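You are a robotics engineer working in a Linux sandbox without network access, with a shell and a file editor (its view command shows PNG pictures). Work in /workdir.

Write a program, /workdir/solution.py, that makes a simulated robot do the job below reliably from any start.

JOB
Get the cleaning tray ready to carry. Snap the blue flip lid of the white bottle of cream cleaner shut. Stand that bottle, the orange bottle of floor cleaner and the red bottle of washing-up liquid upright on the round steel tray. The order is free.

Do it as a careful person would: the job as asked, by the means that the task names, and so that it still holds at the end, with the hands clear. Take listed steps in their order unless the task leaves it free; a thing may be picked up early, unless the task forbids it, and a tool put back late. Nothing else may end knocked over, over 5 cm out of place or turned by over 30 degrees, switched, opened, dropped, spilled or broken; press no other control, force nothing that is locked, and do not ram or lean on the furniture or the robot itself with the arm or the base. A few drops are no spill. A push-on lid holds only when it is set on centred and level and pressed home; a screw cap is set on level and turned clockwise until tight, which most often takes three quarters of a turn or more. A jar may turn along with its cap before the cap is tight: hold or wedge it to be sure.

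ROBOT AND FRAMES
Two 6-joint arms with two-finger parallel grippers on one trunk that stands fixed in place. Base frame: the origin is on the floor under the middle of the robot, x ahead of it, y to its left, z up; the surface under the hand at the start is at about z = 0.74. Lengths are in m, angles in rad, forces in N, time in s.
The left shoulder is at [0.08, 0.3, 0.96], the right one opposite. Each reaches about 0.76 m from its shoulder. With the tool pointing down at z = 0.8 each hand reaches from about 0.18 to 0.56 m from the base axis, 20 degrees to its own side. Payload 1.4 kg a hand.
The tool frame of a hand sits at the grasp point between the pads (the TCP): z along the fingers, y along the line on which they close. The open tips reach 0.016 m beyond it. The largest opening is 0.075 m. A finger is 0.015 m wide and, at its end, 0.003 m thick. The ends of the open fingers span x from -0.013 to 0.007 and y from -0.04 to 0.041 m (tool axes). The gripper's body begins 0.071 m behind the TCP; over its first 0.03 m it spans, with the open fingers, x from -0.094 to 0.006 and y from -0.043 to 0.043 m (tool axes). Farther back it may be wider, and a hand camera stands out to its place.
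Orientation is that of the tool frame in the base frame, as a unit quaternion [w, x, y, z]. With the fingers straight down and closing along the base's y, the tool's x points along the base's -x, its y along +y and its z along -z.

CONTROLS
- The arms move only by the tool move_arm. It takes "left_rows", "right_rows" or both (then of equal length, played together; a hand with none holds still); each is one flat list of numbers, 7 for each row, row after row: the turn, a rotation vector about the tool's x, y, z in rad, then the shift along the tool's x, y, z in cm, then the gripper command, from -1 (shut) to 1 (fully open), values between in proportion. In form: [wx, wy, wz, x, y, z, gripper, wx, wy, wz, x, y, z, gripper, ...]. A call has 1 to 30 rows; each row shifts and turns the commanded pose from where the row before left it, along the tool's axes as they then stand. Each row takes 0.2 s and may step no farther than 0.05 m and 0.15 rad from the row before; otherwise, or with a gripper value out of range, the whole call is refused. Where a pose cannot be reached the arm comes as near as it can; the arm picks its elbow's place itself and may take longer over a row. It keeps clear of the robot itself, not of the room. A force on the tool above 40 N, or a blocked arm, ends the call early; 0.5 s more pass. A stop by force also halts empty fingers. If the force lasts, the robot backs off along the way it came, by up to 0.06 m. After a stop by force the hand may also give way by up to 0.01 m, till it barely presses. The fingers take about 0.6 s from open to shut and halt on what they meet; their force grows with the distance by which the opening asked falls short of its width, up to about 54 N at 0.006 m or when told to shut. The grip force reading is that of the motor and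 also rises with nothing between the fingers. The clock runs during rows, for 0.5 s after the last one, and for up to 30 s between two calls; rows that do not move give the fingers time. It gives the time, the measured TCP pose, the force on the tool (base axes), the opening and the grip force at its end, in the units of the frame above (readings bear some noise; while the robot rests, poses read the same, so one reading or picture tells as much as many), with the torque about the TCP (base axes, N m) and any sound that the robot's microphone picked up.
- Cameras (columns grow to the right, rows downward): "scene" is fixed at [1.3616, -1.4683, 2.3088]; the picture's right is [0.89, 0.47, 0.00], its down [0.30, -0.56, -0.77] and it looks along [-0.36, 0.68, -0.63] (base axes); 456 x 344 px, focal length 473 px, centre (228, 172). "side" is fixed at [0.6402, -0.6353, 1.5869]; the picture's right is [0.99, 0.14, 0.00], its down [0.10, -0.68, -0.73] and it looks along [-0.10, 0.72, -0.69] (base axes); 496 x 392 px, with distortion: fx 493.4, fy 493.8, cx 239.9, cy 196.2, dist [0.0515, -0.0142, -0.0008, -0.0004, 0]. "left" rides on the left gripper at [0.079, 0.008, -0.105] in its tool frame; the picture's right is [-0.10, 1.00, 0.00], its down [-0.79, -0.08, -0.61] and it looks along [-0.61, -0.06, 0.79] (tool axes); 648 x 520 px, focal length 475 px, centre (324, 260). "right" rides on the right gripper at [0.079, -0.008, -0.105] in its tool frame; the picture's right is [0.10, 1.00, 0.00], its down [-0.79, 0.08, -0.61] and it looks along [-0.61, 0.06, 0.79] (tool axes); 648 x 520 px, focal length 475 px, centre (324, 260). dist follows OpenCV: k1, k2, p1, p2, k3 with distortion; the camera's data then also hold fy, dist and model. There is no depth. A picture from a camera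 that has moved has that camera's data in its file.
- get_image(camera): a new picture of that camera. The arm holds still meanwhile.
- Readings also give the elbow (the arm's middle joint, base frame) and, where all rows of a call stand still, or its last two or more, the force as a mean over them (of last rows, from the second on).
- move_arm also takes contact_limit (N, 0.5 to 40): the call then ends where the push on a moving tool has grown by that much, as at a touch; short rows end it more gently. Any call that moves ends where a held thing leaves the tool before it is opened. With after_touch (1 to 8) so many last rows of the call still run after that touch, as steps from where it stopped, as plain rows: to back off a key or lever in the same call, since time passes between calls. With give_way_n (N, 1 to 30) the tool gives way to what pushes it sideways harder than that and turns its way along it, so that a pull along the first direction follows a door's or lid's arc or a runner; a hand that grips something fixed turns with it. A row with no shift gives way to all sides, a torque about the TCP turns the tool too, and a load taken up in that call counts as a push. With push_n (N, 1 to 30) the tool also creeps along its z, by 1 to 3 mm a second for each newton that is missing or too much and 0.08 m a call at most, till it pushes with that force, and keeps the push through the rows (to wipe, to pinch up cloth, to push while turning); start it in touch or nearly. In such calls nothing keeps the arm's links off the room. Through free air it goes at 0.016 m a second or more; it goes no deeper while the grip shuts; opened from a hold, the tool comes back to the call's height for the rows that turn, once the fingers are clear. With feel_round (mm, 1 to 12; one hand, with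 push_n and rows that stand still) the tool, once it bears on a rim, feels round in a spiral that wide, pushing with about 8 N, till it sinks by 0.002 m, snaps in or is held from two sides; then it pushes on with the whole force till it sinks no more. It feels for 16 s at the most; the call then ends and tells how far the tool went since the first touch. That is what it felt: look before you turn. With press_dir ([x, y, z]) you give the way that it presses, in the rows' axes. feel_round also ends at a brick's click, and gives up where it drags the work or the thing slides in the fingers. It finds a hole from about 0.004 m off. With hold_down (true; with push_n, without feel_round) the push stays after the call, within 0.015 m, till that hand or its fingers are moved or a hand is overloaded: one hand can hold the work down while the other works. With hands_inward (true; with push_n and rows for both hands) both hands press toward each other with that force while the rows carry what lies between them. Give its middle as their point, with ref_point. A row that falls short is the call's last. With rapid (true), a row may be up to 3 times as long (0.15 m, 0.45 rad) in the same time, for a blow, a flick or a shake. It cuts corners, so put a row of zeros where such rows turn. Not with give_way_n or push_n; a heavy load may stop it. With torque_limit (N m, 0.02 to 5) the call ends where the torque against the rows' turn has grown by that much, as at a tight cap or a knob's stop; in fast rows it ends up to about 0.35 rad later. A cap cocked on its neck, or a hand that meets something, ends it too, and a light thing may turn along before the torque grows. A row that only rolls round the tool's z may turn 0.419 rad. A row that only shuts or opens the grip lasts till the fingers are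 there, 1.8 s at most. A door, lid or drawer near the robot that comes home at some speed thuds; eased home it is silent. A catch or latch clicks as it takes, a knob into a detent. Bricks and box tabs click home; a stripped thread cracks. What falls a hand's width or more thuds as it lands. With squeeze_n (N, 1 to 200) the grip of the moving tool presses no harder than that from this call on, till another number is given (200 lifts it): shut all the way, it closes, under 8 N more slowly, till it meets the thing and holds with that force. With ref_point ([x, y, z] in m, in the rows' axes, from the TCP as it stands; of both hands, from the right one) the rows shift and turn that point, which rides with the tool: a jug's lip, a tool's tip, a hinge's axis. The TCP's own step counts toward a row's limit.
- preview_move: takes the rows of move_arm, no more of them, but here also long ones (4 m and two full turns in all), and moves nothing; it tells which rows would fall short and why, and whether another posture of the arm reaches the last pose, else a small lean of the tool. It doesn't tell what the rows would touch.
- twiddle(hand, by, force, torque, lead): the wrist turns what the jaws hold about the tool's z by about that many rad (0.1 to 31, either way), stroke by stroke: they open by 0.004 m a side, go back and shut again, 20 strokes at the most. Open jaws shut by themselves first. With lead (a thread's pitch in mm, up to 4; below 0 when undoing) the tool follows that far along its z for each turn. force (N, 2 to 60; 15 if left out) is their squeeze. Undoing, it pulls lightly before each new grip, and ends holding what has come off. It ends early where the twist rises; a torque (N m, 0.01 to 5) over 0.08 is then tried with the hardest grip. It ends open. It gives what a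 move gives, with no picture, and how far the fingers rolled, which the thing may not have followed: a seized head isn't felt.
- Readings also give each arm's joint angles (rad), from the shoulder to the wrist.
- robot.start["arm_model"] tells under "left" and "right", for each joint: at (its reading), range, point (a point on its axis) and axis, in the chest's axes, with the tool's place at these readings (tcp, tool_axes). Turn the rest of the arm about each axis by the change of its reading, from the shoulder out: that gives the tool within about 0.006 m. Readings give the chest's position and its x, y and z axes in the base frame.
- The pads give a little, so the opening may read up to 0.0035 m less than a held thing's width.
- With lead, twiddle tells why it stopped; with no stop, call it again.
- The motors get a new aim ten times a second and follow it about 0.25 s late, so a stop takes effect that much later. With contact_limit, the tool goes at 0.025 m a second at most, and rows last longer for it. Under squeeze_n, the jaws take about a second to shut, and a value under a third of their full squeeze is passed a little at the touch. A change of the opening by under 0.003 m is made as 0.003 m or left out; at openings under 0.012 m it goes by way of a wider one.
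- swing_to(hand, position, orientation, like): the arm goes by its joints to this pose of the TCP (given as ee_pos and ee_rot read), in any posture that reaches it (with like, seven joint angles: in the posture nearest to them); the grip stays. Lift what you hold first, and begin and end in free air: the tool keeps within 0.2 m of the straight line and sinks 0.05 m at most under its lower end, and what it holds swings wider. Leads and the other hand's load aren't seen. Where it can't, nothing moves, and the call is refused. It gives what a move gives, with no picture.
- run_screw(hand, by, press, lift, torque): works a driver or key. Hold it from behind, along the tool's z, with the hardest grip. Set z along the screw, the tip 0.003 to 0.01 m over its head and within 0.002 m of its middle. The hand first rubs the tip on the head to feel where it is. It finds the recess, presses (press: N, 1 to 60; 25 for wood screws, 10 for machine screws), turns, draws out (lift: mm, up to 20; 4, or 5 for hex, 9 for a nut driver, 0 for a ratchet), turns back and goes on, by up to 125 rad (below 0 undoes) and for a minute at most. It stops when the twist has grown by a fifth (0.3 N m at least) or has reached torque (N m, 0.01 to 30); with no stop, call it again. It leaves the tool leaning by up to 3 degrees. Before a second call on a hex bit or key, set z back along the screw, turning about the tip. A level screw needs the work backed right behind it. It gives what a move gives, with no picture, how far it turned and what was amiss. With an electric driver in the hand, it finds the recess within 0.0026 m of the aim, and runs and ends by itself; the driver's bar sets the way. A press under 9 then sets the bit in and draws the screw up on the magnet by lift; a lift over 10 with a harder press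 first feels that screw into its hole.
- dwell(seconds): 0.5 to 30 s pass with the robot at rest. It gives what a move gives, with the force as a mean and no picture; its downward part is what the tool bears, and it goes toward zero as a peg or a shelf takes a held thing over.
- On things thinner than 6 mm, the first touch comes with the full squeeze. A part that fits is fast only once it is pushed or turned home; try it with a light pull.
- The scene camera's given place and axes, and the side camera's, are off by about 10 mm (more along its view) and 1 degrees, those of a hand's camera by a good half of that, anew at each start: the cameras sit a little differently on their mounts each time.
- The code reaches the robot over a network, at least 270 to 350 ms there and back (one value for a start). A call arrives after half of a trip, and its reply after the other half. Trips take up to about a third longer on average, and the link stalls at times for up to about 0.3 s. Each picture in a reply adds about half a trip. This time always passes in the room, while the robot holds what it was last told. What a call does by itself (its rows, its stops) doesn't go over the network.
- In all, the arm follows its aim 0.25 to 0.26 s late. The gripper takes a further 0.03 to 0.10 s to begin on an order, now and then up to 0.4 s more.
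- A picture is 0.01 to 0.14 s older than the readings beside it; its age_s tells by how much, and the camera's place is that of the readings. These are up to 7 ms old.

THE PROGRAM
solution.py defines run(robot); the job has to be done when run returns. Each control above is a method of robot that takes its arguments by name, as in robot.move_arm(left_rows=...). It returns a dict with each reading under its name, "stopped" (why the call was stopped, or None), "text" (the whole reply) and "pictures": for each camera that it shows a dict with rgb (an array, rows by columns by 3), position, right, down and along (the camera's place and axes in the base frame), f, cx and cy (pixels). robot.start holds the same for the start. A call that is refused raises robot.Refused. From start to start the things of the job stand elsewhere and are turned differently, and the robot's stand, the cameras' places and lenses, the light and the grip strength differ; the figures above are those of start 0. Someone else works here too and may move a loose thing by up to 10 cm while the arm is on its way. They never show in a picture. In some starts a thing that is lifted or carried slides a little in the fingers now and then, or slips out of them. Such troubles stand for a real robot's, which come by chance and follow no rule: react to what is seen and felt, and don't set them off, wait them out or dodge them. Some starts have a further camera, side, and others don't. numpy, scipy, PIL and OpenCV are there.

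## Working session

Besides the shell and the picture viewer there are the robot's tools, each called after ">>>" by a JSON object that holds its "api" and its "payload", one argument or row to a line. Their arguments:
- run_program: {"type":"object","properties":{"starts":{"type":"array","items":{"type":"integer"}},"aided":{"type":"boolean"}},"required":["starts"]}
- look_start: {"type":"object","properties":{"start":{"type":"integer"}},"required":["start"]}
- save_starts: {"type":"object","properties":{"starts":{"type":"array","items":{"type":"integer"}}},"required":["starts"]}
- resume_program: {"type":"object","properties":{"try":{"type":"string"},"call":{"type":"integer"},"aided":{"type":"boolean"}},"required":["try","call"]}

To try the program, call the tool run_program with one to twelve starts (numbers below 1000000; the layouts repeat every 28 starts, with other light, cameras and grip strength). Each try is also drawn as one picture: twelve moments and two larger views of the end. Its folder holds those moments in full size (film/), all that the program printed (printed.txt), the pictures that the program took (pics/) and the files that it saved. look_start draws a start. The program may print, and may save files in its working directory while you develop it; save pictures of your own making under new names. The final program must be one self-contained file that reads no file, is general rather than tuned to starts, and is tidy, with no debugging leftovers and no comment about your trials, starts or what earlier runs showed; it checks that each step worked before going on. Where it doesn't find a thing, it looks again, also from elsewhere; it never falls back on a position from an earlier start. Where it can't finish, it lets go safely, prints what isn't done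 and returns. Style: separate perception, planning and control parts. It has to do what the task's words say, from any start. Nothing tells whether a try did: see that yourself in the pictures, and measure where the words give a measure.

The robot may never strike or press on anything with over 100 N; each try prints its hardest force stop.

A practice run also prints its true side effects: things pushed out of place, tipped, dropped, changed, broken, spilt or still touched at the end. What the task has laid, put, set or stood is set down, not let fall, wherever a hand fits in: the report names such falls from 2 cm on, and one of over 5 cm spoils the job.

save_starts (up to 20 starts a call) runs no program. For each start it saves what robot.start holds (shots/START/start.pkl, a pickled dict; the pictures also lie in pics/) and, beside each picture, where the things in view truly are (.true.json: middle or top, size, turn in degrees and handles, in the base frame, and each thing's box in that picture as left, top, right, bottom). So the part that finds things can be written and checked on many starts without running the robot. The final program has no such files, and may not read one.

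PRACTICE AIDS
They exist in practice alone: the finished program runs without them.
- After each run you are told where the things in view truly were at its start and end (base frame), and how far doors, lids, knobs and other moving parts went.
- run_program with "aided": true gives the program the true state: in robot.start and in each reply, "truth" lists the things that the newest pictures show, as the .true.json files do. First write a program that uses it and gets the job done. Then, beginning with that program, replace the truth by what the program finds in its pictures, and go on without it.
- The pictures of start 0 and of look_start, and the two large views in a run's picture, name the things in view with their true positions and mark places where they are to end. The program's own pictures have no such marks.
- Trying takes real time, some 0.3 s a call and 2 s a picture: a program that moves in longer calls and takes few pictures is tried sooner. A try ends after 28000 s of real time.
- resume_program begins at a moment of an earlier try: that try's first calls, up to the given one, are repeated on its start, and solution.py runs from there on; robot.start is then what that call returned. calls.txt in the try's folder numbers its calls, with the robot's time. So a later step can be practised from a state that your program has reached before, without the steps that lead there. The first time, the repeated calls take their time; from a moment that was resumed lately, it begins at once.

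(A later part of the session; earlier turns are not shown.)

```bash
cd /workdir; cat > tab.py <<'E'
import json,pickle,glob,numpy as np
for s in range(40):
    d=pickle.load(open(f'shots/{s}/start.pkl','rb'))
    t=json.load(open(f'shots/{s}/pics/000_scene.true.json'))['things']
    print('==',s,list(d['pictures']),'scene',d['pictures']['scene']['position'],d['pictures']['scene']['rgb'].shape,d['pictures']['scene']['f'],d['left_ee_pos'],d['right_ee_pos'],d['chest position'])
    for x in t:
        if 'size' in x: print('   ',x['name'],x['centre'],x['size'],x['yaw'],x['foot_top_z'],x.get('box'))
        else: print('   ',x['name'],x['centre'],x['handles'],x['axis'],x['pivot'],x['now'])
E
python3 tab.py | head -210
```

```text
== 0 ['scene', 'right', 'left', 'side'] scene [ 1.3616 -1.4683  2.3088] (344, 456, 3) 472.6 [0.3944, 0.2994, 0.891] [0.3978, -0.2995, 0.8842] [0.0001, -0.0001, 0.9601]
    cream cleaner flip lid [0.463, 0.045, 0.964] [[0.461, 0.049, 0.986]] [-0.91, -0.42, 0.0] [0.467, 0.036, 0.947] 110.0
    cream cleaner [0.476, 0.018, 0.843] [0.08, 0.046, 0.205] 25.0 [0.74, 0.945] [194, 168, 211, 205]
    round tray [0.67, -0.132, 0.763] [0.3, 0.285, 0.046] -62.0 [0.74, 0.786] [191, 206, 257, 254]
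    cleaner bottle [0.547, 0.12, 0.864] [0.1, 0.062, 0.248] 38.0 [0.74, 0.988] [215, 160, 236, 199]
    washing-up liquid [0.784, 0.207, 0.852] [0.078, 0.05, 0.225] 82.0 [0.74, 0.965] [269, 163, 284, 204]
    lid [0.547, 0.12, 0.979] [0.04, 0.04, 0.024] 38.0 [0.967, 0.991] [222, 153, 230, 161]
== 1 ['scene', 'right', 'left', 'side'] scene [0.9545 0.9137 1.7971] (344, 456, 3) 472.6 [0.3982, 0.2996, 0.8856] [0.3067, -0.2977, 0.8843] [0.0001, -0.0003, 0.9602]
    cream cleaner flip lid [0.501, -0.206, 0.964] [[0.502, -0.202, 0.986]] [-0.92, 0.4, 0.0] [0.497, -0.216, 0.947] 110.0
    cream cleaner [0.489, -0.234, 0.843] [0.08, 0.046, 0.205] -23.0 [0.74, 0.945] [247, 142, 273, 193]
    round tray [0.805, -0.112, 0.763] [0.3, 0.285, 0.046] -56.0 [0.74, 0.786] [124, 189, 223, 259]
    cleaner bottle [0.543, 0.095, 0.864] [0.1, 0.062, 0.248] 0.0 [0.74, 0.988] [261, 207, 301, 272]
    washing-up liquid [0.79, 0.233, 0.852] [0.078, 0.05, 0.225] 69.0 [0.74, 0.965] [195, 264, 217, 336]
    lid [0.543, 0.095, 0.979] [0.04, 0.04, 0.024] 0.0 [0.967, 0.991] [277, 194, 293, 211]
== 2 ['scene', 'right', 'left', 'side'] scene [1.4085 0.0254 1.5893] (344, 456, 3) 455.7 [0.4978, 0.3033, 0.8676] [0.3973, -0.3019, 0.8844] [-0.0, -0.0, 0.9601]
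    cream cleaner flip lid [0.484, -0.121, 0.964] [[0.487, -0.119, 0.986]] [-0.47, 0.88, 0.0] [0.475, -0.126, 0.947] 110.0
    cream cleaner [0.457, -0.135, 0.843] [0.08, 0.046, 0.205] -62.0 [0.74, 0.945] [141, 158, 175, 229]
    round tray [0.812, 0.139, 0.763] [0.3, 0.285, 0.046] -149.0 [0.74, 0.786] [202, 265, 346, 344]
    cleaner bottle [0.52, 0.041, 0.864] [0.1, 0.062, 0.248] -108.0 [0.74, 0.988] [205, 170, 245, 245]
    washing-up liquid [0.414, 0.237, 0.852] [0.078, 0.05, 0.225] -136.0 [0.74, 0.965] [280, 143, 309, 218]
    lid [0.52, 0.041, 0.979] [0.04, 0.04, 0.024] -108.0 [0.967, 0.991] [217, 155, 233, 173]
== 3 ['scene', 'right', 'left', 'side'] scene [0.7527 0.4854 1.7257] (344, 456, 3) 447.1 [0.3941, 0.2974, 0.8877] [0.3966, -0.3028, 0.8844] [0.0002, 0.0001, 0.96]
    cream cleaner flip lid [0.54, 0.011, 0.964] [[0.541, 0.007, 0.986]] [0.97, 0.24, 0.0] [0.537, 0.021, 0.947] 110.0
    cream cleaner [0.532, 0.04, 0.843] [0.08, 0.046, 0.205] -166.0 [0.74, 0.945] [255, 190, 291, 244]
    round tray [0.757, -0.26, 0.763] [0.3, 0.285, 0.046] -58.0 [0.74, 0.786] [92, 119, 207, 211]
    cleaner bottle [0.581, 0.139, 0.864] [0.1, 0.062, 0.248] -62.0 [0.74, 0.988] [245, 236, 292, 305]
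    washing-up liquid [0.771, 0.192, 0.852] [0.078, 0.05, 0.225] -72.0 [0.74, 0.965] [169, 295, 206, 344]
    lid [0.581, 0.139, 0.979] [0.04, 0.04, 0.024] -62.0 [0.967, 0.991] [261, 227, 283, 251]
== 4 ['scene', 'right', 'left', 'side'] scene [1.2356 0.3429 1.7902] (344, 456, 3) 472.6 [0.1611, 0.5402, 0.8662] [0.3972, -0.3003, 0.8845] [0.0, 0.0, 0.96]
    cream cleaner flip lid [0.399, 0.338, 0.964] [[0.396, 0.335, 0.986]] [0.58, -0.81, 0.0] [0.407, 0.344, 0.947] 110.0
    cream cleaner [0.424, 0.356, 0.843] [0.08, 0.046, 0.205] 126.0 [0.74, 0.945] [183, 184, 213, 250]
    round tray [0.574, 0.713, 0.763] [0.3, 0.285, 0.046] -121.0 [0.74, 0.786] [284, 216, 403, 314]
    cleaner bottle [0.317, 0.603, 0.864] [0.1, 0.062, 0.248] 139.0 [0.74, 0.988] [266, 147, 296, 214]
    washing-up liquid [0.294, 0.744, 0.852] [0.078, 0.05, 0.225] 55.0 [0.74, 0.965] [310, 134, 342, 199]
    lid [0.317, 0.603, 0.979] [0.04, 0.04, 0.024] 139.0 [0.967, 0.991] [277, 134, 292, 150]
== 5 ['scene', 'right', 'left', 'side'] scene [ 0.8975 -0.8605  1.813 ] (344, 456, 3) 472.6 [0.3999, 0.3001, 0.8853] [0.3976, -0.3008, 0.8847] [0.0, 0.0001, 0.96]
    cream cleaner flip lid [0.552, -0.272, 0.964] [[0.555, -0.275, 0.986]] [0.74, 0.67, 0.0] [0.545, -0.264, 0.947] 110.0
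    cream cleaner [0.532, -0.249, 0.843] [0.08, 0.046, 0.205] -138.0 [0.74, 0.945] [173, 214, 209, 276]
    round tray [0.782, -0.021, 0.763] [0.3, 0.285, 0.046] 12.0 [0.74, 0.786] [254, 181, 364, 267]
    cleaner bottle [0.495, -0.043, 0.864] [0.1, 0.062, 0.248] -88.0 [0.74, 0.988] [195, 155, 223, 221]
    washing-up liquid [0.592, 0.217, 0.852] [0.078, 0.05, 0.225] 178.0 [0.74, 0.965] [257, 103, 283, 165]
    lid [0.495, -0.043, 0.979] [0.04, 0.04, 0.024] -88.0 [0.967, 0.991] [199, 142, 214, 158]
== 6 ['scene', 'right', 'left', 'side'] scene [ 1.5796 -0.2049  1.649 ] (344, 456, 3) 472.6 [0.3991, 0.3012, 0.8861] [0.398, -0.3024, 0.8846] [0.0, 0.0001, 0.96]
    cream cleaner flip lid [0.699, -0.25, 0.964] [[0.703, -0.249, 0.986]] [-0.21, 0.98, 0.0] [0.689, -0.252, 0.947] 110.0
    cream cleaner [0.67, -0.257, 0.843] [0.08, 0.046, 0.205] -78.0 [0.74, 0.945] [101, 196, 139, 269]
    round tray [0.713, 0.1, 0.763] [0.3, 0.285, 0.046] 162.0 [0.74, 0.786] [204, 205, 317, 284]
    cleaner bottle [0.467, -0.103, 0.864] [0.1, 0.062, 0.248] -43.0 [0.74, 0.988] [154, 144, 186, 215]
    washing-up liquid [0.329, 0.013, 0.852] [0.078, 0.05, 0.225] 47.0 [0.74, 0.965] [189, 114, 213, 180]
    lid [0.467, -0.103, 0.979] [0.04, 0.04, 0.024] -43.0 [0.967, 0.991] [160, 131, 175, 146]
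== 7 ['scene', 'right', 'left', 'side'] scene [ 0.6846 -0.7858  1.4866] (344, 456, 3) 363.6 [0.3979, 0.3001, 0.886] [0.3977, -0.2997, 0.8845] [0.0001, 0.0002, 0.9601]
    cream cleaner flip lid [0.478, -0.079, 0.964] [[0.478, -0.083, 0.986]] [1.0, -0.03, 0.0] [0.478, -0.069, 0.947] 110.0
    cream cleaner [0.479, -0.049, 0.843] [0.08, 0.046, 0.205] 178.0 [0.74, 0.945] [165, 183, 194, 250]
    round tray [0.8, -0.131, 0.763] [0.3, 0.285, 0.046] 96.0 [0.74, 0.786] [237, 224, 356, 314]
    cleaner bottle [0.595, 0.148, 0.864] [0.1, 0.062, 0.248] -33.0 [0.74, 0.988] [211, 146, 241, 211]
    washing-up liquid [0.806, 0.378, 0.852] [0.078, 0.05, 0.225] 0.0 [0.74, 0.965] [277, 114, 301, 172]
    lid [0.595, 0.148, 0.979] [0.04, 0.04, 0.024] -33.0 [0.967, 0.991] [219, 134, 232, 147]
== 8 ['scene', 'right', 'left', 'side'] scene [1.0189 0.6848 1.4276] (344, 456, 3) 472.6 [0.497, 0.2973, 0.8603] [0.3976, -0.2987, 0.8842] [0.0, -0.0002, 0.96]
    cream cleaner flip lid [0.504, 0.051, 0.964] [[0.508, 0.053, 0.986]] [-0.51, 0.86, 0.0] [0.495, 0.045, 0.947] 110.0
    cream cleaner [0.478, 0.035, 0.843] [0.08, 0.046, 0.205] -59.0 [0.74, 0.945] [172, 173, 211, 263]
    round tray [0.742, 0.09, 0.763] [0.3, 0.285, 0.046] -98.0 [0.74, 0.786] [11, 263, 186, 344]
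    cleaner bottle [0.38, 0.227, 0.864] [0.1, 0.062, 0.248] 23.0 [0.74, 0.988] [272, 188, 311, 286]
    washing-up liquid [0.354, 0.358, 0.852] [0.078, 0.05, 0.225] -44.0 [0.74, 0.965] [328, 205, 378, 310]
    lid [0.38, 0.227, 0.979] [0.04, 0.04, 0.024] 23.0 [0.967, 0.991] [298, 173, 307, 190]
== 9 ['scene', 'right', 'left', 'side'] scene [ 1.4677 -0.5647  1.575 ] (344, 456, 3) 472.6 [0.3985, 0.2998, 0.8856] [0.3059, -0.2999, 0.884] [-0.0002, 0.0, 0.9599]
    cream cleaner flip lid [0.536, -0.276, 0.964] [[0.539, -0.278, 0.986]] [0.62, 0.79, 0.0] [0.528, -0.269, 0.947] 110.0
    cream cleaner [0.512, -0.257, 0.843] [0.08, 0.046, 0.205] -128.0 [0.74, 0.945] [131, 166, 167, 240]
    round tray [0.754, -0.201, 0.763] [0.3, 0.285, 0.046] 179.0 [0.74, 0.786] [146, 231, 277, 327]
    cleaner bottle [0.58, 0.029, 0.864] [0.1, 0.062, 0.248] -173.0 [0.74, 0.988] [242, 149, 275, 226]
    washing-up liquid [0.573, 0.2, 0.852] [0.078, 0.05, 0.225] 29.0 [0.74, 0.965] [292, 130, 322, 204]
    lid [0.58, 0.029, 0.979] [0.04, 0.04, 0.024] -173.0 [0.967, 0.991] [252, 135, 268, 150]
== 10 ['scene', 'right', 'left', 'side'] scene [ 0.4815 -0.5794  1.6049] (344, 456, 3) 385.2 [0.307, 0.2995, 0.8842] [0.3987, -0.3001, 0.8837] [0.0001, 0.0001, 0.9601]
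    cream cleaner flip lid [0.325, 0.202, 0.964] [[0.326, 0.205, 0.986]] [-0.95, 0.31, 0.0] [0.322, 0.192, 0.947] 110.0
    cream cleaner [0.315, 0.173, 0.843] [0.08, 0.046, 0.205] -18.0 [0.74, 0.945] [163, 185, 194, 247]
    round tray [0.705, 0.09, 0.763] [0.3, 0.285, 0.046] -33.0 [0.74, 0.786] [263, 219, 375, 309]
    cleaner bottle [0.49, 0.375, 0.864] [0.1, 0.062, 0.248] -88.0 [0.74, 0.988] [231, 144, 252, 206]
    washing-up liquid [0.634, 0.482, 0.852] [0.078, 0.05, 0.225] -28.0 [0.74, 0.965] [270, 124, 296, 184]
    lid [0.49, 0.375, 0.979] [0.04, 0.04, 0.024] -88.0 [0.967, 0.991] [236, 132, 249, 145]
== 11 ['scene', 'right', 'left', 'side'] scene [ 0.9766 -0.6592  1.5654] (344, 456, 3) 402.5 [0.3978, 0.2998, 0.8886] [0.4951, -0.3012, 0.8878] [0.0, 0.0001, 0.96]
    cream cleaner flip lid [0.441, -0.288, 0.964] [[0.445, -0.29, 0.986]] [0.52, 0.86, 0.0] [0.432, -0.282, 0.947] 110.0
    cream cleaner [0.415, -0.272, 0.843] [0.08, 0.046, 0.205] -121.0 [0.74, 0.945] [101, 188, 145, 259]
    round tray [0.822, -0.18, 0.763] [0.3, 0.285, 0.046] 58.0 [0.74, 0.786] [223, 238, 361, 344]
    cleaner bottle [0.491, -0.16, 0.864] [0.1, 0.062, 0.248] -5.0 [0.74, 0.988] [164, 172, 198, 246]
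    washing-up liquid [0.556, 0.206, 0.852] [0.078, 0.05, 0.225] -155.0 [0.74, 0.965] [258, 103, 286, 171]
    lid [0.491, -0.16, 0.979] [0.04, 0.04, 0.024] -5.0 [0.967, 0.991] [162, 157, 181, 176]
== 12 ['scene', 'right', 'left', 'side'] scene [ 0.998  -0.7851  1.4874] (344, 456, 3) 421.7 [0.3975, 0.2994, 0.8853] [0.3977, -0.2995, 0.8843] [-0.0002, 0.0001, 0.9601]
    cream cleaner flip lid [0.529, -0.008, 0.964] [[0.532, -0.01, 0.986]] [0.69, 0.72, 0.0] [0.521, 0.0, 0.947] 110.0
    cream cleaner [0.507, 0.013, 0.843] [0.08, 0.046, 0.205] -134.0 [0.74, 0.945] [186, 137, 217, 209]
    round tray [0.76, -0.301, 0.763] [0.3, 0.285, 0.046] -29.0 [0.74, 0.786] [154, 257, 309, 344]
    cleaner bottle [0.612, 0.135, 0.864] [0.1, 0.062, 0.248] -21.0 [0.74, 0.988] [240, 123, 275, 200]
    washing-up liquid [0.754, 0.182, 0.852] [0.078, 0.05, 0.225] -24.0 [0.74, 0.965] [295, 126, 326, 204]
    lid [0.612, 0.135, 0.979] [0.04, 0.04, 0.024] -21.0 [0.967, 0.991] [252, 110, 267, 125]
== 13 ['scene', 'right', 'left', 'side'] scene [1.5367 0.4808 1.8573] (344, 456, 3) 472.6 [0.398, 0.3031, 0.886] [0.3978, -0.3024, 0.8845] [0.0004, -0.0, 0.9602]
    cream cleaner flip lid [0.497, 0.124, 0.964] [[0.5, 0.127, 0.986]] [-0.79, 0.61, 0.0] [0.491, 0.116, 0.947] 110.0
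    cream cleaner [0.479, 0.1, 0.843] [0.08, 0.046, 0.205] -37.0 [0.74, 0.945] [154, 157, 181, 216]
    round tray [0.685, 0.443, 0.763] [0.3, 0.285, 0.046] -100.0 [0.74, 0.786] [214, 226, 317, 303]
    cleaner bottle [0.409, 0.2, 0.864] [0.1, 0.062, 0.248] 57.0 [0.74, 0.988] [188, 147, 217, 207]
    washing-up liquid [0.369, 0.496, 0.852] [0.078, 0.05, 0.225] 105.0 [0.74, 0.965] [281, 147, 309, 206]
    lid [0.409, 0.2, 0.979] [0.04, 0.04, 0.024] 57.0 [0.967, 0.991] [195, 135, 208, 149]
== 14 ['scene', 'right', 'left', 'side'] scene [ 0.4133 -0.4539  1.7158] (344, 456, 3) 472.6 [0.3975, 0.3022, 0.8854] [0.3979, -0.3027, 0.8843] [0.0001, 0.0001, 0.96]
    cream cleaner flip lid [0.535, 0.047, 0.964] [[0.533, 0.051, 0.986]] [-0.81, -0.59, 0.0] [0.541, 0.039, 0.947] 110.0
    cream cleaner [0.553, 0.023, 0.843] [0.08, 0.046, 0.205] 36.0 [0.74, 0.945] [262, 229, 300, 301]
    round tray [0.691, 0.296, 0.763] [0.3, 0.285, 0.046] 93.0 [0.74, 0.786] [261, 137, 379, 228]
    cleaner bottle [0.326, 0.121, 0.864] [0.1, 0.062, 0.248] -2.0 [0.74, 0.988] [147, 196, 198, 265]
    washing-up liquid [0.177, 0.505, 0.852] [0.078, 0.05, 0.225] 137.0 [0.74, 0.965] [106, 76, 139, 148]
    lid [0.326, 0.121, 0.979] [0.04, 0.04, 0.024] -2.0 [0.967, 0.991] [156, 181, 177, 203]
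== 15 ['scene', 'right', 'left', 'side'] scene [ 0.7729 -0.6672  1.5721] (344, 456, 3) 456.2 [0.3981, 0.3021, 0.886] [0.3982, -0.2973, 0.884] [-0.0002, 0.0, 0.9598]
    cream cleaner flip lid [0.524, -0.166, 0.964] [[0.528, -0.167, 0.986]] [0.13, 0.99, 0.0] [0.514, -0.165, 0.947] 110.0
    cream cleaner [0.494, -0.162, 0.843] [0.08, 0.046, 0.205] -98.0 [0.74, 0.945] [177, 225, 212, 312]
    round tray [0.735, 0.138, 0.763] [0.3, 0.285, 0.046] 90.0 [0.74, 0.786] [278, 180, 405, 271]
    cleaner bottle [0.511, 0.184, 0.864] [0.1, 0.062, 0.248] -96.0 [0.74, 0.988] [244, 131, 275, 210]
    washing-up liquid [0.354, 0.29, 0.852] [0.078, 0.05, 0.225] -174.0 [0.74, 0.965] [205, 94, 233, 168]
    lid [0.511, 0.184, 0.979] [0.04, 0.04, 0.024] -96.0 [0.967, 0.991] [253, 115, 270, 133]
== 16 ['scene', 'right', 'left', 'side'] scene [0.7267 1.0692 1.6216] (344, 456, 3) 472.6 [0.3052, 0.3006, 0.8839] [0.3981, -0.2997, 0.8843] [-0.0, -0.0, 0.9599]
    cream cleaner flip lid [0.641, -0.187, 0.964] [[0.642, -0.19, 0.986]] [0.93, 0.38, 0.0] [0.637, -0.177, 0.947] 110.0
    cream cleaner [0.629, -0.158, 0.843] [0.08, 0.046, 0.205] -158.0 [0.74, 0.945] [190, 151, 216, 215]
    round tray [0.79, 0.081, 0.763] [0.3, 0.285, 0.046] -137.0 [0.74, 0.786] [94, 220, 208, 296]
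    cleaner bottle [0.484, 0.068, 0.864] [0.1, 0.062, 0.248] 73.0 [0.74, 0.988] [251, 187, 277, 264]
    washing-up liquid [0.473, 0.24, 0.852] [0.078, 0.05, 0.225] -14.0 [0.74, 0.965] [265, 225, 300, 304]
    lid [0.484, 0.068, 0.979] [0.04, 0.04, 0.024] 73.0 [0.967, 0.991] [259, 174, 274, 190]
== 17 ['scene', 'right', 'left', 'side'] scene [ 0.702  -0.6935  1.5329] (344, 456, 3) 427.9 [0.3968, 0.3006, 0.8859] [0.3983, -0.3025, 0.8845] [0.0, -0.0002, 0.96]
    cream cleaner flip lid [0.529, -0.136, 0.964] [[0.533, -0.136, 0.986]] [0.19, 0.98, 0.0] [0.519, -0.134, 0.947] 110.0
    cream cleaner [0.499, -0.13, 0.843] [0.08, 0.046, 0.205] -101.0 [0.74, 0.945] [184, 185, 214, 270]
    round tray [0.761, -0.027, 0.763] [0.3, 0.285, 0.046] 128.0 [0.74, 0.786] [259, 186, 395, 292]
    cleaner bottle [0.315, 0.217, 0.864] [0.1, 0.062, 0.248] -180.0 [0.74, 0.988] [153, 82, 193, 156]
    washing-up liquid [0.361, 0.304, 0.852] [0.078, 0.05, 0.225] 176.0 [0.74, 0.965] [186, 66, 213, 139]
    lid [0.315, 0.217, 0.979] [0.04, 0.04, 0.024] -180.0 [0.967, 0.991] [161, 68, 177, 84]
== 18 ['scene', 'right', 'left', 'side'] scene [ 0.9723 -0.67    1.4393] (344, 456, 3) 455.9 [0.3982, 0.2982, 0.8848] [0.3976, -0.3009, 0.8844] [-0.0001, 0.0002, 0.9599]
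    cream cleaner flip lid [0.493, -0.076, 0.964] [[0.489, -0.078, 0.986]] [0.46, -0.89, 0.0] [0.502, -0.071, 0.947] 110.0
    cream cleaner [0.52, -0.062, 0.843] [0.08, 0.046, 0.205] 118.0 [0.74, 0.945] [156, 184, 182, 280]
    round tray [0.788, -0.034, 0.763] [0.3, 0.285, 0.046] -75.0 [0.74, 0.786] [217, 240, 374, 344]
    cleaner bottle [0.524, 0.08, 0.864] [0.1, 0.062, 0.248] 98.0 [0.74, 0.988] [189, 152, 222, 245]
    washing-up liquid [0.507, 0.21, 0.852] [0.078, 0.05, 0.225] 1.0 [0.74, 0.965] [214, 125, 242, 209]
    lid [0.524, 0.08, 0.979] [0.04, 0.04, 0.024] 98.0 [0.967, 0.991] [196, 136, 214, 154]
== 19 ['scene', 'right', 'left', 'side'] scene [ 1.2898 -0.2785  1.412 ] (344, 456, 3) 397.2 [0.3025, 0.3013, 0.8899] [0.3979, -0.3008, 0.8843] [-0.0001, -0.0, 0.96]
    cream cleaner flip lid [0.521, -0.136, 0.964] [[0.525, -0.135, 0.986]] [-0.11, 0.99, 0.0] [0.511, -0.137, 0.947] 110.0
    cream cleaner [0.491, -0.139, 0.843] [0.08, 0.046, 0.205] -84.0 [0.74, 0.945] [134, 157, 170, 233]
    round tray [0.741, -0.042, 0.763] [0.3, 0.285, 0.046] -63.0 [0.74, 0.786] [157, 225, 296, 331]
    cleaner bottle [0.464, 0.233, 0.864] [0.1, 0.062, 0.248] 157.0 [0.74, 0.988] [264, 122, 291, 198]
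    washing-up liquid [0.664, 0.298, 0.852] [0.078, 0.05, 0.225] 25.0 [0.74, 0.965] [318, 150, 356, 232]
    lid [0.464, 0.233, 0.979] [0.04, 0.04, 0.024] 157.0 [0.967, 0.991] [274, 110, 289, 124]
== 20 ['scene', 'right', 'left', 'side'] scene [0.9431 1.0072 1.7533] (344, 456, 3) 436.7 [0.3976, 0.3025, 0.885] [0.3978, -0.303, 0.8846] [-0.0001, -0.0001, 0.9598]
    cream cleaner flip lid [0.662, -0.178, 0.964] [[0.666, -0.179, 0.986]] [0.18, 0.98, 0.0] [0.652, -0.176, 0.947] 110.0
    cream cleaner [0.632, -0.173, 0.843] [0.08, 0.046, 0.205] -100.0 [0.74, 0.945] [181, 114, 197, 171]
    round tray [0.666, 0.223, 0.763] [0.3, 0.285, 0.046] -27.0 [0.74, 0.786] [169, 201, 272, 280]
    cleaner bottle [0.482, -0.075, 0.864] [0.1, 0.062, 0.248] -55.0 [0.74, 0.988] [226, 120, 254, 178]
    washing-up liquid [0.457, 0.085, 0.852] [0.078, 0.05, 0.225] -25.0 [0.74, 0.965] [253, 143, 279, 203]
    lid [0.482, -0.075, 0.979] [0.04, 0.04, 0.024] -55.0 [0.967, 0.991] [234, 108, 246, 121]
== 21 ['scene', 'right', 'left', 'side'] scene [ 0.7719 -0.8424  1.5118] (344, 456, 3) 455.9 [0.3933, 0.3007, 0.894] [0.3978, -0.3014, 0.883] [-0.0002, -0.0, 0.96]
    cream cleaner flip lid [0.537, -0.025, 0.964] [[0.539, -0.028, 0.986]] [0.88, 0.48, 0.0] [0.532, -0.015, 0.947] 110.0
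    cream cleaner [0.523, 0.002, 0.843] [0.08, 0.046, 0.205] -151.0 [0.74, 0.945] [143, 161, 180, 238]
    round tray [0.758, -0.238, 0.763] [0.3, 0.285, 0.046] 70.0 [0.74, 0.786] [175, 253, 328, 344]
    cleaner bottle [0.668, 0.162, 0.864] [0.1, 0.062, 0.248] 93.0 [0.74, 0.988] [218, 128, 242, 208]
    washing-up liquid [0.797, 0.135, 0.852] [0.078, 0.05, 0.225] -46.0 [0.74, 0.965] [263, 134, 293, 216]
    lid [0.668, 0.162, 0.979] [0.04, 0.04, 0.024] 93.0 [0.967, 0.991] [223, 114, 239, 130]
== 22 ['scene', 'right', 'left', 'side'] scene [ 0.2476 -0.6241  1.64  ] (344, 456, 3) 393.5 [0.3973, 0.3005, 0.886] [0.3981, -0.2998, 0.8845] [-0.0, 0.0001, 0.9601]
    cream cleaner flip lid [0.468, -0.019, 0.964] [[0.47, -0.023, 0.986]] [0.96, 0.27, 0.0] [0.466, -0.009, 0.947] 110.0
    cream cleaner [0.46, 0.011, 0.843] [0.08, 0.046, 0.205] -164.0 [0.74, 0.945] [166, 152, 196, 186]
    round tray [0.822, -0.193, 0.763] [0.3, 0.285, 0.046] -24.0 [0.74, 0.786] [281, 159, 394, 248]
    cleaner bottle [0.673, 0.122, 0.864] [0.1, 0.062, 0.248] -8.0 [0.74, 0.988] [215, 100, 250, 164]
    washing-up liquid [0.803, 0.259, 0.852] [0.078, 0.05, 0.225] 139.0 [0.74, 0.965] [235, 59, 259, 122]
    lid [0.673, 0.122, 0.979] [0.04, 0.04, 0.024] -8.0 [0.967, 0.991] [226, 87, 240, 103]
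== 23 ['scene', 'right', 'left', 'side'] scene [ 0.8677 -0.6728  1.5341] (344, 456, 3) 393.2 [0.3059, 0.3018, 0.8851] [0.3063, -0.3024, 0.8845] [-0.0001, -0.0001, 0.9602]
    cream cleaner flip lid [0.509, -0.232, 0.964] [[0.513, -0.233, 0.986]] [0.18, 0.98, 0.0] [0.499, -0.231, 0.947] 110.0
    cream cleaner [0.479, -0.227, 0.843] [0.08, 0.046, 0.205] -100.0 [0.74, 0.945] [149, 200, 185, 278]
    round tray [0.789, 0.03, 0.763] [0.3, 0.285, 0.046] 106.0 [0.74, 0.786] [270, 187, 391, 279]
    cleaner bottle [0.49, 0.084, 0.864] [0.1, 0.062, 0.248] -115.0 [0.74, 0.988] [216, 127, 251, 199]
    washing-up liquid [0.488, 0.303, 0.852] [0.078, 0.05, 0.225] 7.0 [0.74, 0.965] [250, 88, 277, 155]
    lid [0.49, 0.084, 0.979] [0.04, 0.04, 0.024] -115.0 [0.967, 0.991] [226, 114, 242, 129]
== 24 ['scene', 'right', 'left', 'side'] scene [ 0.9158 -0.61    1.5626] (344, 456, 3) 461.4 [0.396, 0.2987, 0.885] [0.3978, -0.301, 0.884] [-0.0, -0.0001, 0.96]
    cream cleaner flip lid [0.777, -0.272, 0.964] [[0.777, -0.276, 0.986]] [1.0, -0.04, 0.0] [0.777, -0.262, 0.947] 110.0
    cream cleaner [0.778, -0.242, 0.843] [0.08, 0.046, 0.205] 178.0 [0.74, 0.945] [242, 275, 292, 344]
    round tray [0.798, 0.144, 0.763] [0.3, 0.285, 0.046] 28.0 [0.74, 0.786] [283, 155, 417, 255]
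    cleaner bottle [0.57, -0.105, 0.864] [0.1, 0.062, 0.248] 84.0 [0.74, 0.988] [182, 174, 226, 263]
    washing-up liquid [0.383, 0.136, 0.852] [0.078, 0.05, 0.225] 16.0 [0.74, 0.965] [176, 78, 209, 159]
    lid [0.57, -0.105, 0.979] [0.04, 0.04, 0.024] 84.0 [0.967, 0.991] [192, 156, 214, 180]
== 25 ['scene', 'right', 'left', 'side'] scene [0.8372 0.6243 1.6096] (344, 456, 3) 397.8 [0.3945, 0.2984, 0.887] [0.3969, -0.3025, 0.8847] [0.0001, -0.0002, 0.96]
    cream cleaner flip lid [0.426, -0.059, 0.964] [[0.426, -0.055, 0.986]] [-0.98, -0.21, 0.0] [0.429, -0.07, 0.947] 110.0
    cream cleaner [0.433, -0.089, 0.843] [0.08, 0.046, 0.205] 12.0 [0.74, 0.945] [254, 126, 284, 191]
    round tray [0.747, -0.165, 0.763] [0.3, 0.285, 0.046] 28.0 [0.74, 0.786] [100, 148, 208, 226]
    cleaner bottle [0.598, 0.094, 0.864] [0.1, 0.062, 0.248] 21.0 [0.74, 0.988] [220, 191, 259, 262]
    washing-up liquid [0.778, 0.277, 0.852] [0.078, 0.05, 0.225] 118.0 [0.74, 0.965] [171, 285, 209, 344]
    lid [0.598, 0.094, 0.979] [0.04, 0.04, 0.024] 21.0 [0.967, 0.991] [232, 175, 251, 196]
== 26 ['scene', 'right', 'left', 'side'] scene [0.7835 0.5083 1.6886] (344, 456, 3) 437.0 [0.3972, 0.3027, 0.8851] [0.3983, -0.3032, 0.8843] [-0.0001, 0.0, 0.9601]
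    cream cleaner flip lid [0.451, 0.019, 0.964] [[0.45, 0.016, 0.986]] [0.92, -0.39, 0.0] [0.455, 0.029, 0.947] 110.0
    cream cleaner [0.463, 0.047, 0.843] [0.08, 0.046, 0.205] 157.0 [0.74, 0.945] [263, 165, 299, 229]
    round tray [0.689, -0.173, 0.763] [0.3, 0.285, 0.046] -2.0 [0.74, 0.786] [102, 130, 219, 224]
    cleaner bottle [0.565, 0.111, 0.864] [0.1, 0.062, 0.248] 93.0 [0.74, 0.988] [233, 204, 271, 276]
    washing-up liquid [0.626, 0.256, 0.852] [0.078, 0.05, 0.225] -82.0 [0.74, 0.965] [236, 279, 271, 342]
    lid [0.565, 0.111, 0.979] [0.04, 0.04, 0.024] 93.0 [0.967, 0.991] [244, 192, 265, 215]
== 27 ['scene', 'right', 'left', 'side'] scene [ 1.632  -0.9773  1.8861] (344, 456, 3) 472.6 [0.3977, 0.3033, 0.9071] [0.4993, -0.2975, 0.891] [0.0001, 0.0, 0.9601]
    cream cleaner flip lid [0.418, -0.304, 0.964] [[0.414, -0.301, 0.986]] [-0.56, -0.83, 0.0] [0.426, -0.31, 0.947] 110.0
    cream cleaner [0.443, -0.321, 0.843] [0.08, 0.046, 0.205] 56.0 [0.74, 0.945] [164, 173, 188, 225]
    round tray [0.794, -0.262, 0.763] [0.3, 0.285, 0.046] -18.0 [0.74, 0.786] [203, 230, 295, 295]
    cleaner bottle [0.421, -0.153, 0.864] [0.1, 0.062, 0.248] -15.0 [0.74, 0.988] [202, 154, 221, 208]
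    washing-up liquid [0.583, 0.027, 0.852] [0.078, 0.05, 0.225] -129.0 [0.74, 0.965] [263, 155, 286, 209]
    lid [0.421, -0.153, 0.979] [0.04, 0.04, 0.024] -15.0 [0.967, 0.991] [205, 144, 216, 155]
== 28 ['scene', 'right', 'left', 'side'] scene [ 0.8644 -0.6622  1.4824] (344, 456, 3) 384.8 [0.394, 0.3016, 0.8904] [0.3978, -0.3007, 0.8841] [0.0001, 0.0001, 0.9601]
    cream cleaner flip lid [0.463, 0.045, 0.964] [[0.461, 0.049, 0.986]] [-0.91, -0.42, 0.0] [0.467, 0.036, 0.947] 110.0
    cream cleaner [0.476, 0.018, 0.843] [0.08, 0.046, 0.205] 25.0 [0.74, 0.945] [182, 158, 215, 229]
    round tray [0.67, -0.132, 0.763] [0.3, 0.285, 0.046] -62.0 [0.74, 0.786] [178, 230, 314, 341]
    cleaner bottle [0.547, 0.12, 0.864] [0.1, 0.062, 0.248] 38.0 [0.74, 0.988] [221, 143, 259, 215]
    washing-up liquid [0.784, 0.207, 0.852] [0.078, 0.05, 0.225] 82.0 [0.74, 0.965] [318, 144, 347, 220]
    lid [0.547, 0.12, 0.979] [0.04, 0.04, 0.024] 38.0 [0.967, 0.991] [233, 129, 248, 145]
== 29 ['scene', 'right', 'left', 'side'] scene [0.227  0.4921 1.6942] (344, 456, 3) 374.8 [0.3974, 0.3009, 0.885] [0.3065, -0.2975, 0.8845] [0.0001, -0.0, 0.9599]
    cream cleaner flip lid [0.501, -0.206, 0.964] [[0.502, -0.202, 0.986]] [-0.92, 0.4, 0.0] [0.497, -0.216, 0.947] 110.0
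    cream cleaner [0.489, -0.234, 0.843] [0.08, 0.046, 0.205] -23.0 [0.74, 0.945] [261, 115, 288, 174]
    round tray [0.805, -0.112, 0.763] [0.3, 0.285, 0.046] -56.0 [0.74, 0.786] [120, 113, 214, 183]
    cleaner bottle [0.543, 0.095, 0.864] [0.1, 0.062, 0.248] 0.0 [0.74, 0.988] [179, 193, 220, 246]
    washing-up liquid [0.79, 0.233, 0.852] [0.078, 0.05, 0.225] 69.0 [0.74, 0.965] [71, 188, 115, 247]
    lid [0.543, 0.095, 0.979] [0.04, 0.04, 0.024] 0.0 [0.967, 0.991] [187, 179, 205, 199]
```

```bash
cd /workdir; mkdir -p v; cat > mont.py <<'E'
import cv2,sys,numpy as np,os
def mont(files,cols,out,scale=1,labels=None):
    ims=[]
    for i,f in enumerate(files):
        im=cv2.imread(f) if isinstance(f,str) else f
        if im is None: im=np.zeros((100,100,3),np.uint8)
        im=cv2.resize(im,None,fx=scale,fy=scale,interpolation=cv2.INTER_CUBIC if scale>1 else cv2.INTER_AREA)
        cv2.putText(im,labels[i] if labels else str(f)[-30:],(3,14),0,0.5,(0,255,0),1)
        ims.append(im)
    H=max(i.shape[0] for i in ims);W=max(i.shape[1] for i in ims)
    rows=(len(ims)+cols-1)//cols
    M=np.zeros((rows*H,cols*W,3),np.uint8)
    for i,im in enumerate(ims):
        M[(i//cols)*H:(i//cols)*H+im.shape[0],(i%cols)*W:(i%cols)*W+im.shape[1]]=im
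    cv2.imwrite(out,M)
E
python3 -c "
from mont import *
mont([f'shots/{s}/pics/000_scene.png' for s in range(0,16)],4,'v/sc0.png')
mont([f'shots/{s}/pics/000_scene.png' for s in range(16,32)],4,'v/sc1.png')
mont([f'shots/{s}/pics/000_side.png' for s in range(0,12)],4,'v/sd0.png')
import pickle
for s in range(40):
    d=pickle.load(open(f'shots/{s}/start.pkl','rb'))
    p=d['pictures'].get('side')
    print(s, None if p is None else (p['position'],p['f'],p['rgb'].shape), d['pictures']['left']['f'],d['pictures']['left']['rgb'].shape)
"
```

```text
0 (array([ 0.6402, -0.6353,  1.5869]), 493.4, (392, 496, 3)) 474.9 (520, 648, 3)
1 (array([1.5081, 0.9314, 2.0433]), 528.7, (392, 496, 3)) 474.9 (520, 648, 3)
2 (array([ 0.9158, -0.7257,  1.589 ]), 441.9, (392, 496, 3)) 474.9 (520, 648, 3)
3 (array([ 1.0765, -0.397 ,  1.7254]), 330.9, (392, 496, 3)) 474.9 (520, 648, 3)
4 (array([ 0.9964, -0.2011,  1.7904]), 528.7, (392, 496, 3)) 474.9 (520, 648, 3)
5 (array([0.672 , 0.7842, 1.9286]), 528.7, (392, 496, 3)) 474.9 (520, 648, 3)
6 (array([ 1.1213, -0.8533,  1.6486]), 528.7, (392, 496, 3)) 474.9 (520, 648, 3)
7 (array([1.0594, 1.0231, 1.67  ]), 528.7, (392, 496, 3)) 474.9 (520, 648, 3)
8 (array([ 0.4101, -0.5642,  1.6239]), 528.7, (392, 496, 3)) 474.9 (520, 648, 3)
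9 (array([ 2.1404, -0.9737,  2.011 ]), 528.7, (392, 496, 3)) 474.9 (520, 648, 3)
10 (array([ 1.1423, -0.2034,  1.6039]), 355.3, (392, 496, 3)) 474.9 (520, 648, 3)
11 (array([0.4815, 0.5876, 1.6658]), 435.9, (392, 496, 3)) 474.9 (520, 648, 3)
12 (array([ 0.7632, -1.5426,  1.8244]), 528.7, (392, 496, 3)) 474.9 (520, 648, 3)
13 (array([0.9261, 0.9141, 1.6365]), 470.3, (392, 496, 3)) 474.9 (520, 648, 3)
14 (array([0.9819, 0.4873, 1.8163]), 420.3, (392, 496, 3)) 474.9 (520, 648, 3)
15 (array([0.6246, 0.9957, 1.7907]), 528.7, (392, 496, 3)) 474.9 (520, 648, 3)
16 (array([ 0.6687, -0.6431,  1.4385]), 528.7, (392, 496, 3)) 474.9 (520, 648, 3)
17 (array([ 1.5622, -0.2256,  1.7435]), 528.7, (392, 496, 3)) 474.9 (520, 648, 3)
18 (array([1.4875, 0.4902, 1.6991]), 528.7, (392, 496, 3)) 474.9 (520, 648, 3)
19 (array([ 1.8996, -0.5328,  1.7669]), 528.7, (392, 496, 3)) 474.9 (520, 648, 3)
20 (array([0.3446, 0.5719, 1.7369]), 359.0, (392, 496, 3)) 474.9 (520, 648, 3)
21 (array([1.7702, 0.7303, 1.9215]), 528.7, (392, 496, 3)) 474.9 (520, 648, 3)
22 (array([ 1.2518, -0.977 ,  1.6739]), 528.7, (392, 496, 3)) 474.9 (520, 648, 3)
23 (array([ 1.5339, -0.3825,  1.7392]), 528.7, (392, 496, 3)) 474.9 (520, 648, 3)
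24 (array([0.862 , 0.6911, 1.5626]), 327.8, (392, 496, 3)) 474.9 (520, 648, 3)
25 (array([ 0.9342, -0.6776,  1.5441]), 421.2, (392, 496, 3)) 474.9 (520, 648, 3)
26 (array([ 1.1713, -0.0326,  1.6885]), 315.8, (392, 496, 3)) 474.9 (520, 648, 3)
27 (array([ 1.1535, -0.5653,  1.4816]), 448.5, (392, 496, 3)) 474.9 (520, 648, 3)
28 (array([ 2.2136, -0.6466,  2.1788]), 528.7, (392, 496, 3)) 474.9 (520, 648, 3)
29 (array([1.3133, 0.4488, 1.9588]), 528.7, (392, 496, 3)) 474.9 (520, 648, 3)
30 (array([1.4573, 0.088 , 1.5103]), 515.9, (392, 496, 3)) 474.9 (520, 648, 3)
31 (array([ 0.7635, -1.119 ,  1.6898]), 528.7, (392, 496, 3)) 474.9 (520, 648, 3)
32 (array([1.544 , 1.3585, 2.1292]), 528.7, (392, 496, 3)) 474.9 (520, 648, 3)
33 (array([ 0.8438, -0.4998,  1.6703]), 442.7, (392, 496, 3)) 474.9 (520, 648, 3)
34 (array([1.5622, 0.2922, 1.6617]), 528.7, (392, 496, 3)) 474.9 (520, 648, 3)
35 (array([1.1953, 1.3415, 1.8701]), 528.7, (392, 496, 3)) 474.9 (520, 648, 3)
36 (array([1.5542, 0.3858, 1.6631]), 528.7, (392, 496, 3)) 474.9 (520, 648, 3)
37 (array([1.1047, 0.2472, 1.5959]), 377.7, (392, 496, 3)) 474.9 (520, 648, 3)
38 (array([1.1975, 0.1751, 1.6171]), 310.0, (392, 496, 3)) 474.9 (520, 648, 3)
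39 (array([0.5372, 0.6431, 1.6149]), 436.6, (392, 496, 3)) 474.9 (520, 648, 3)
```

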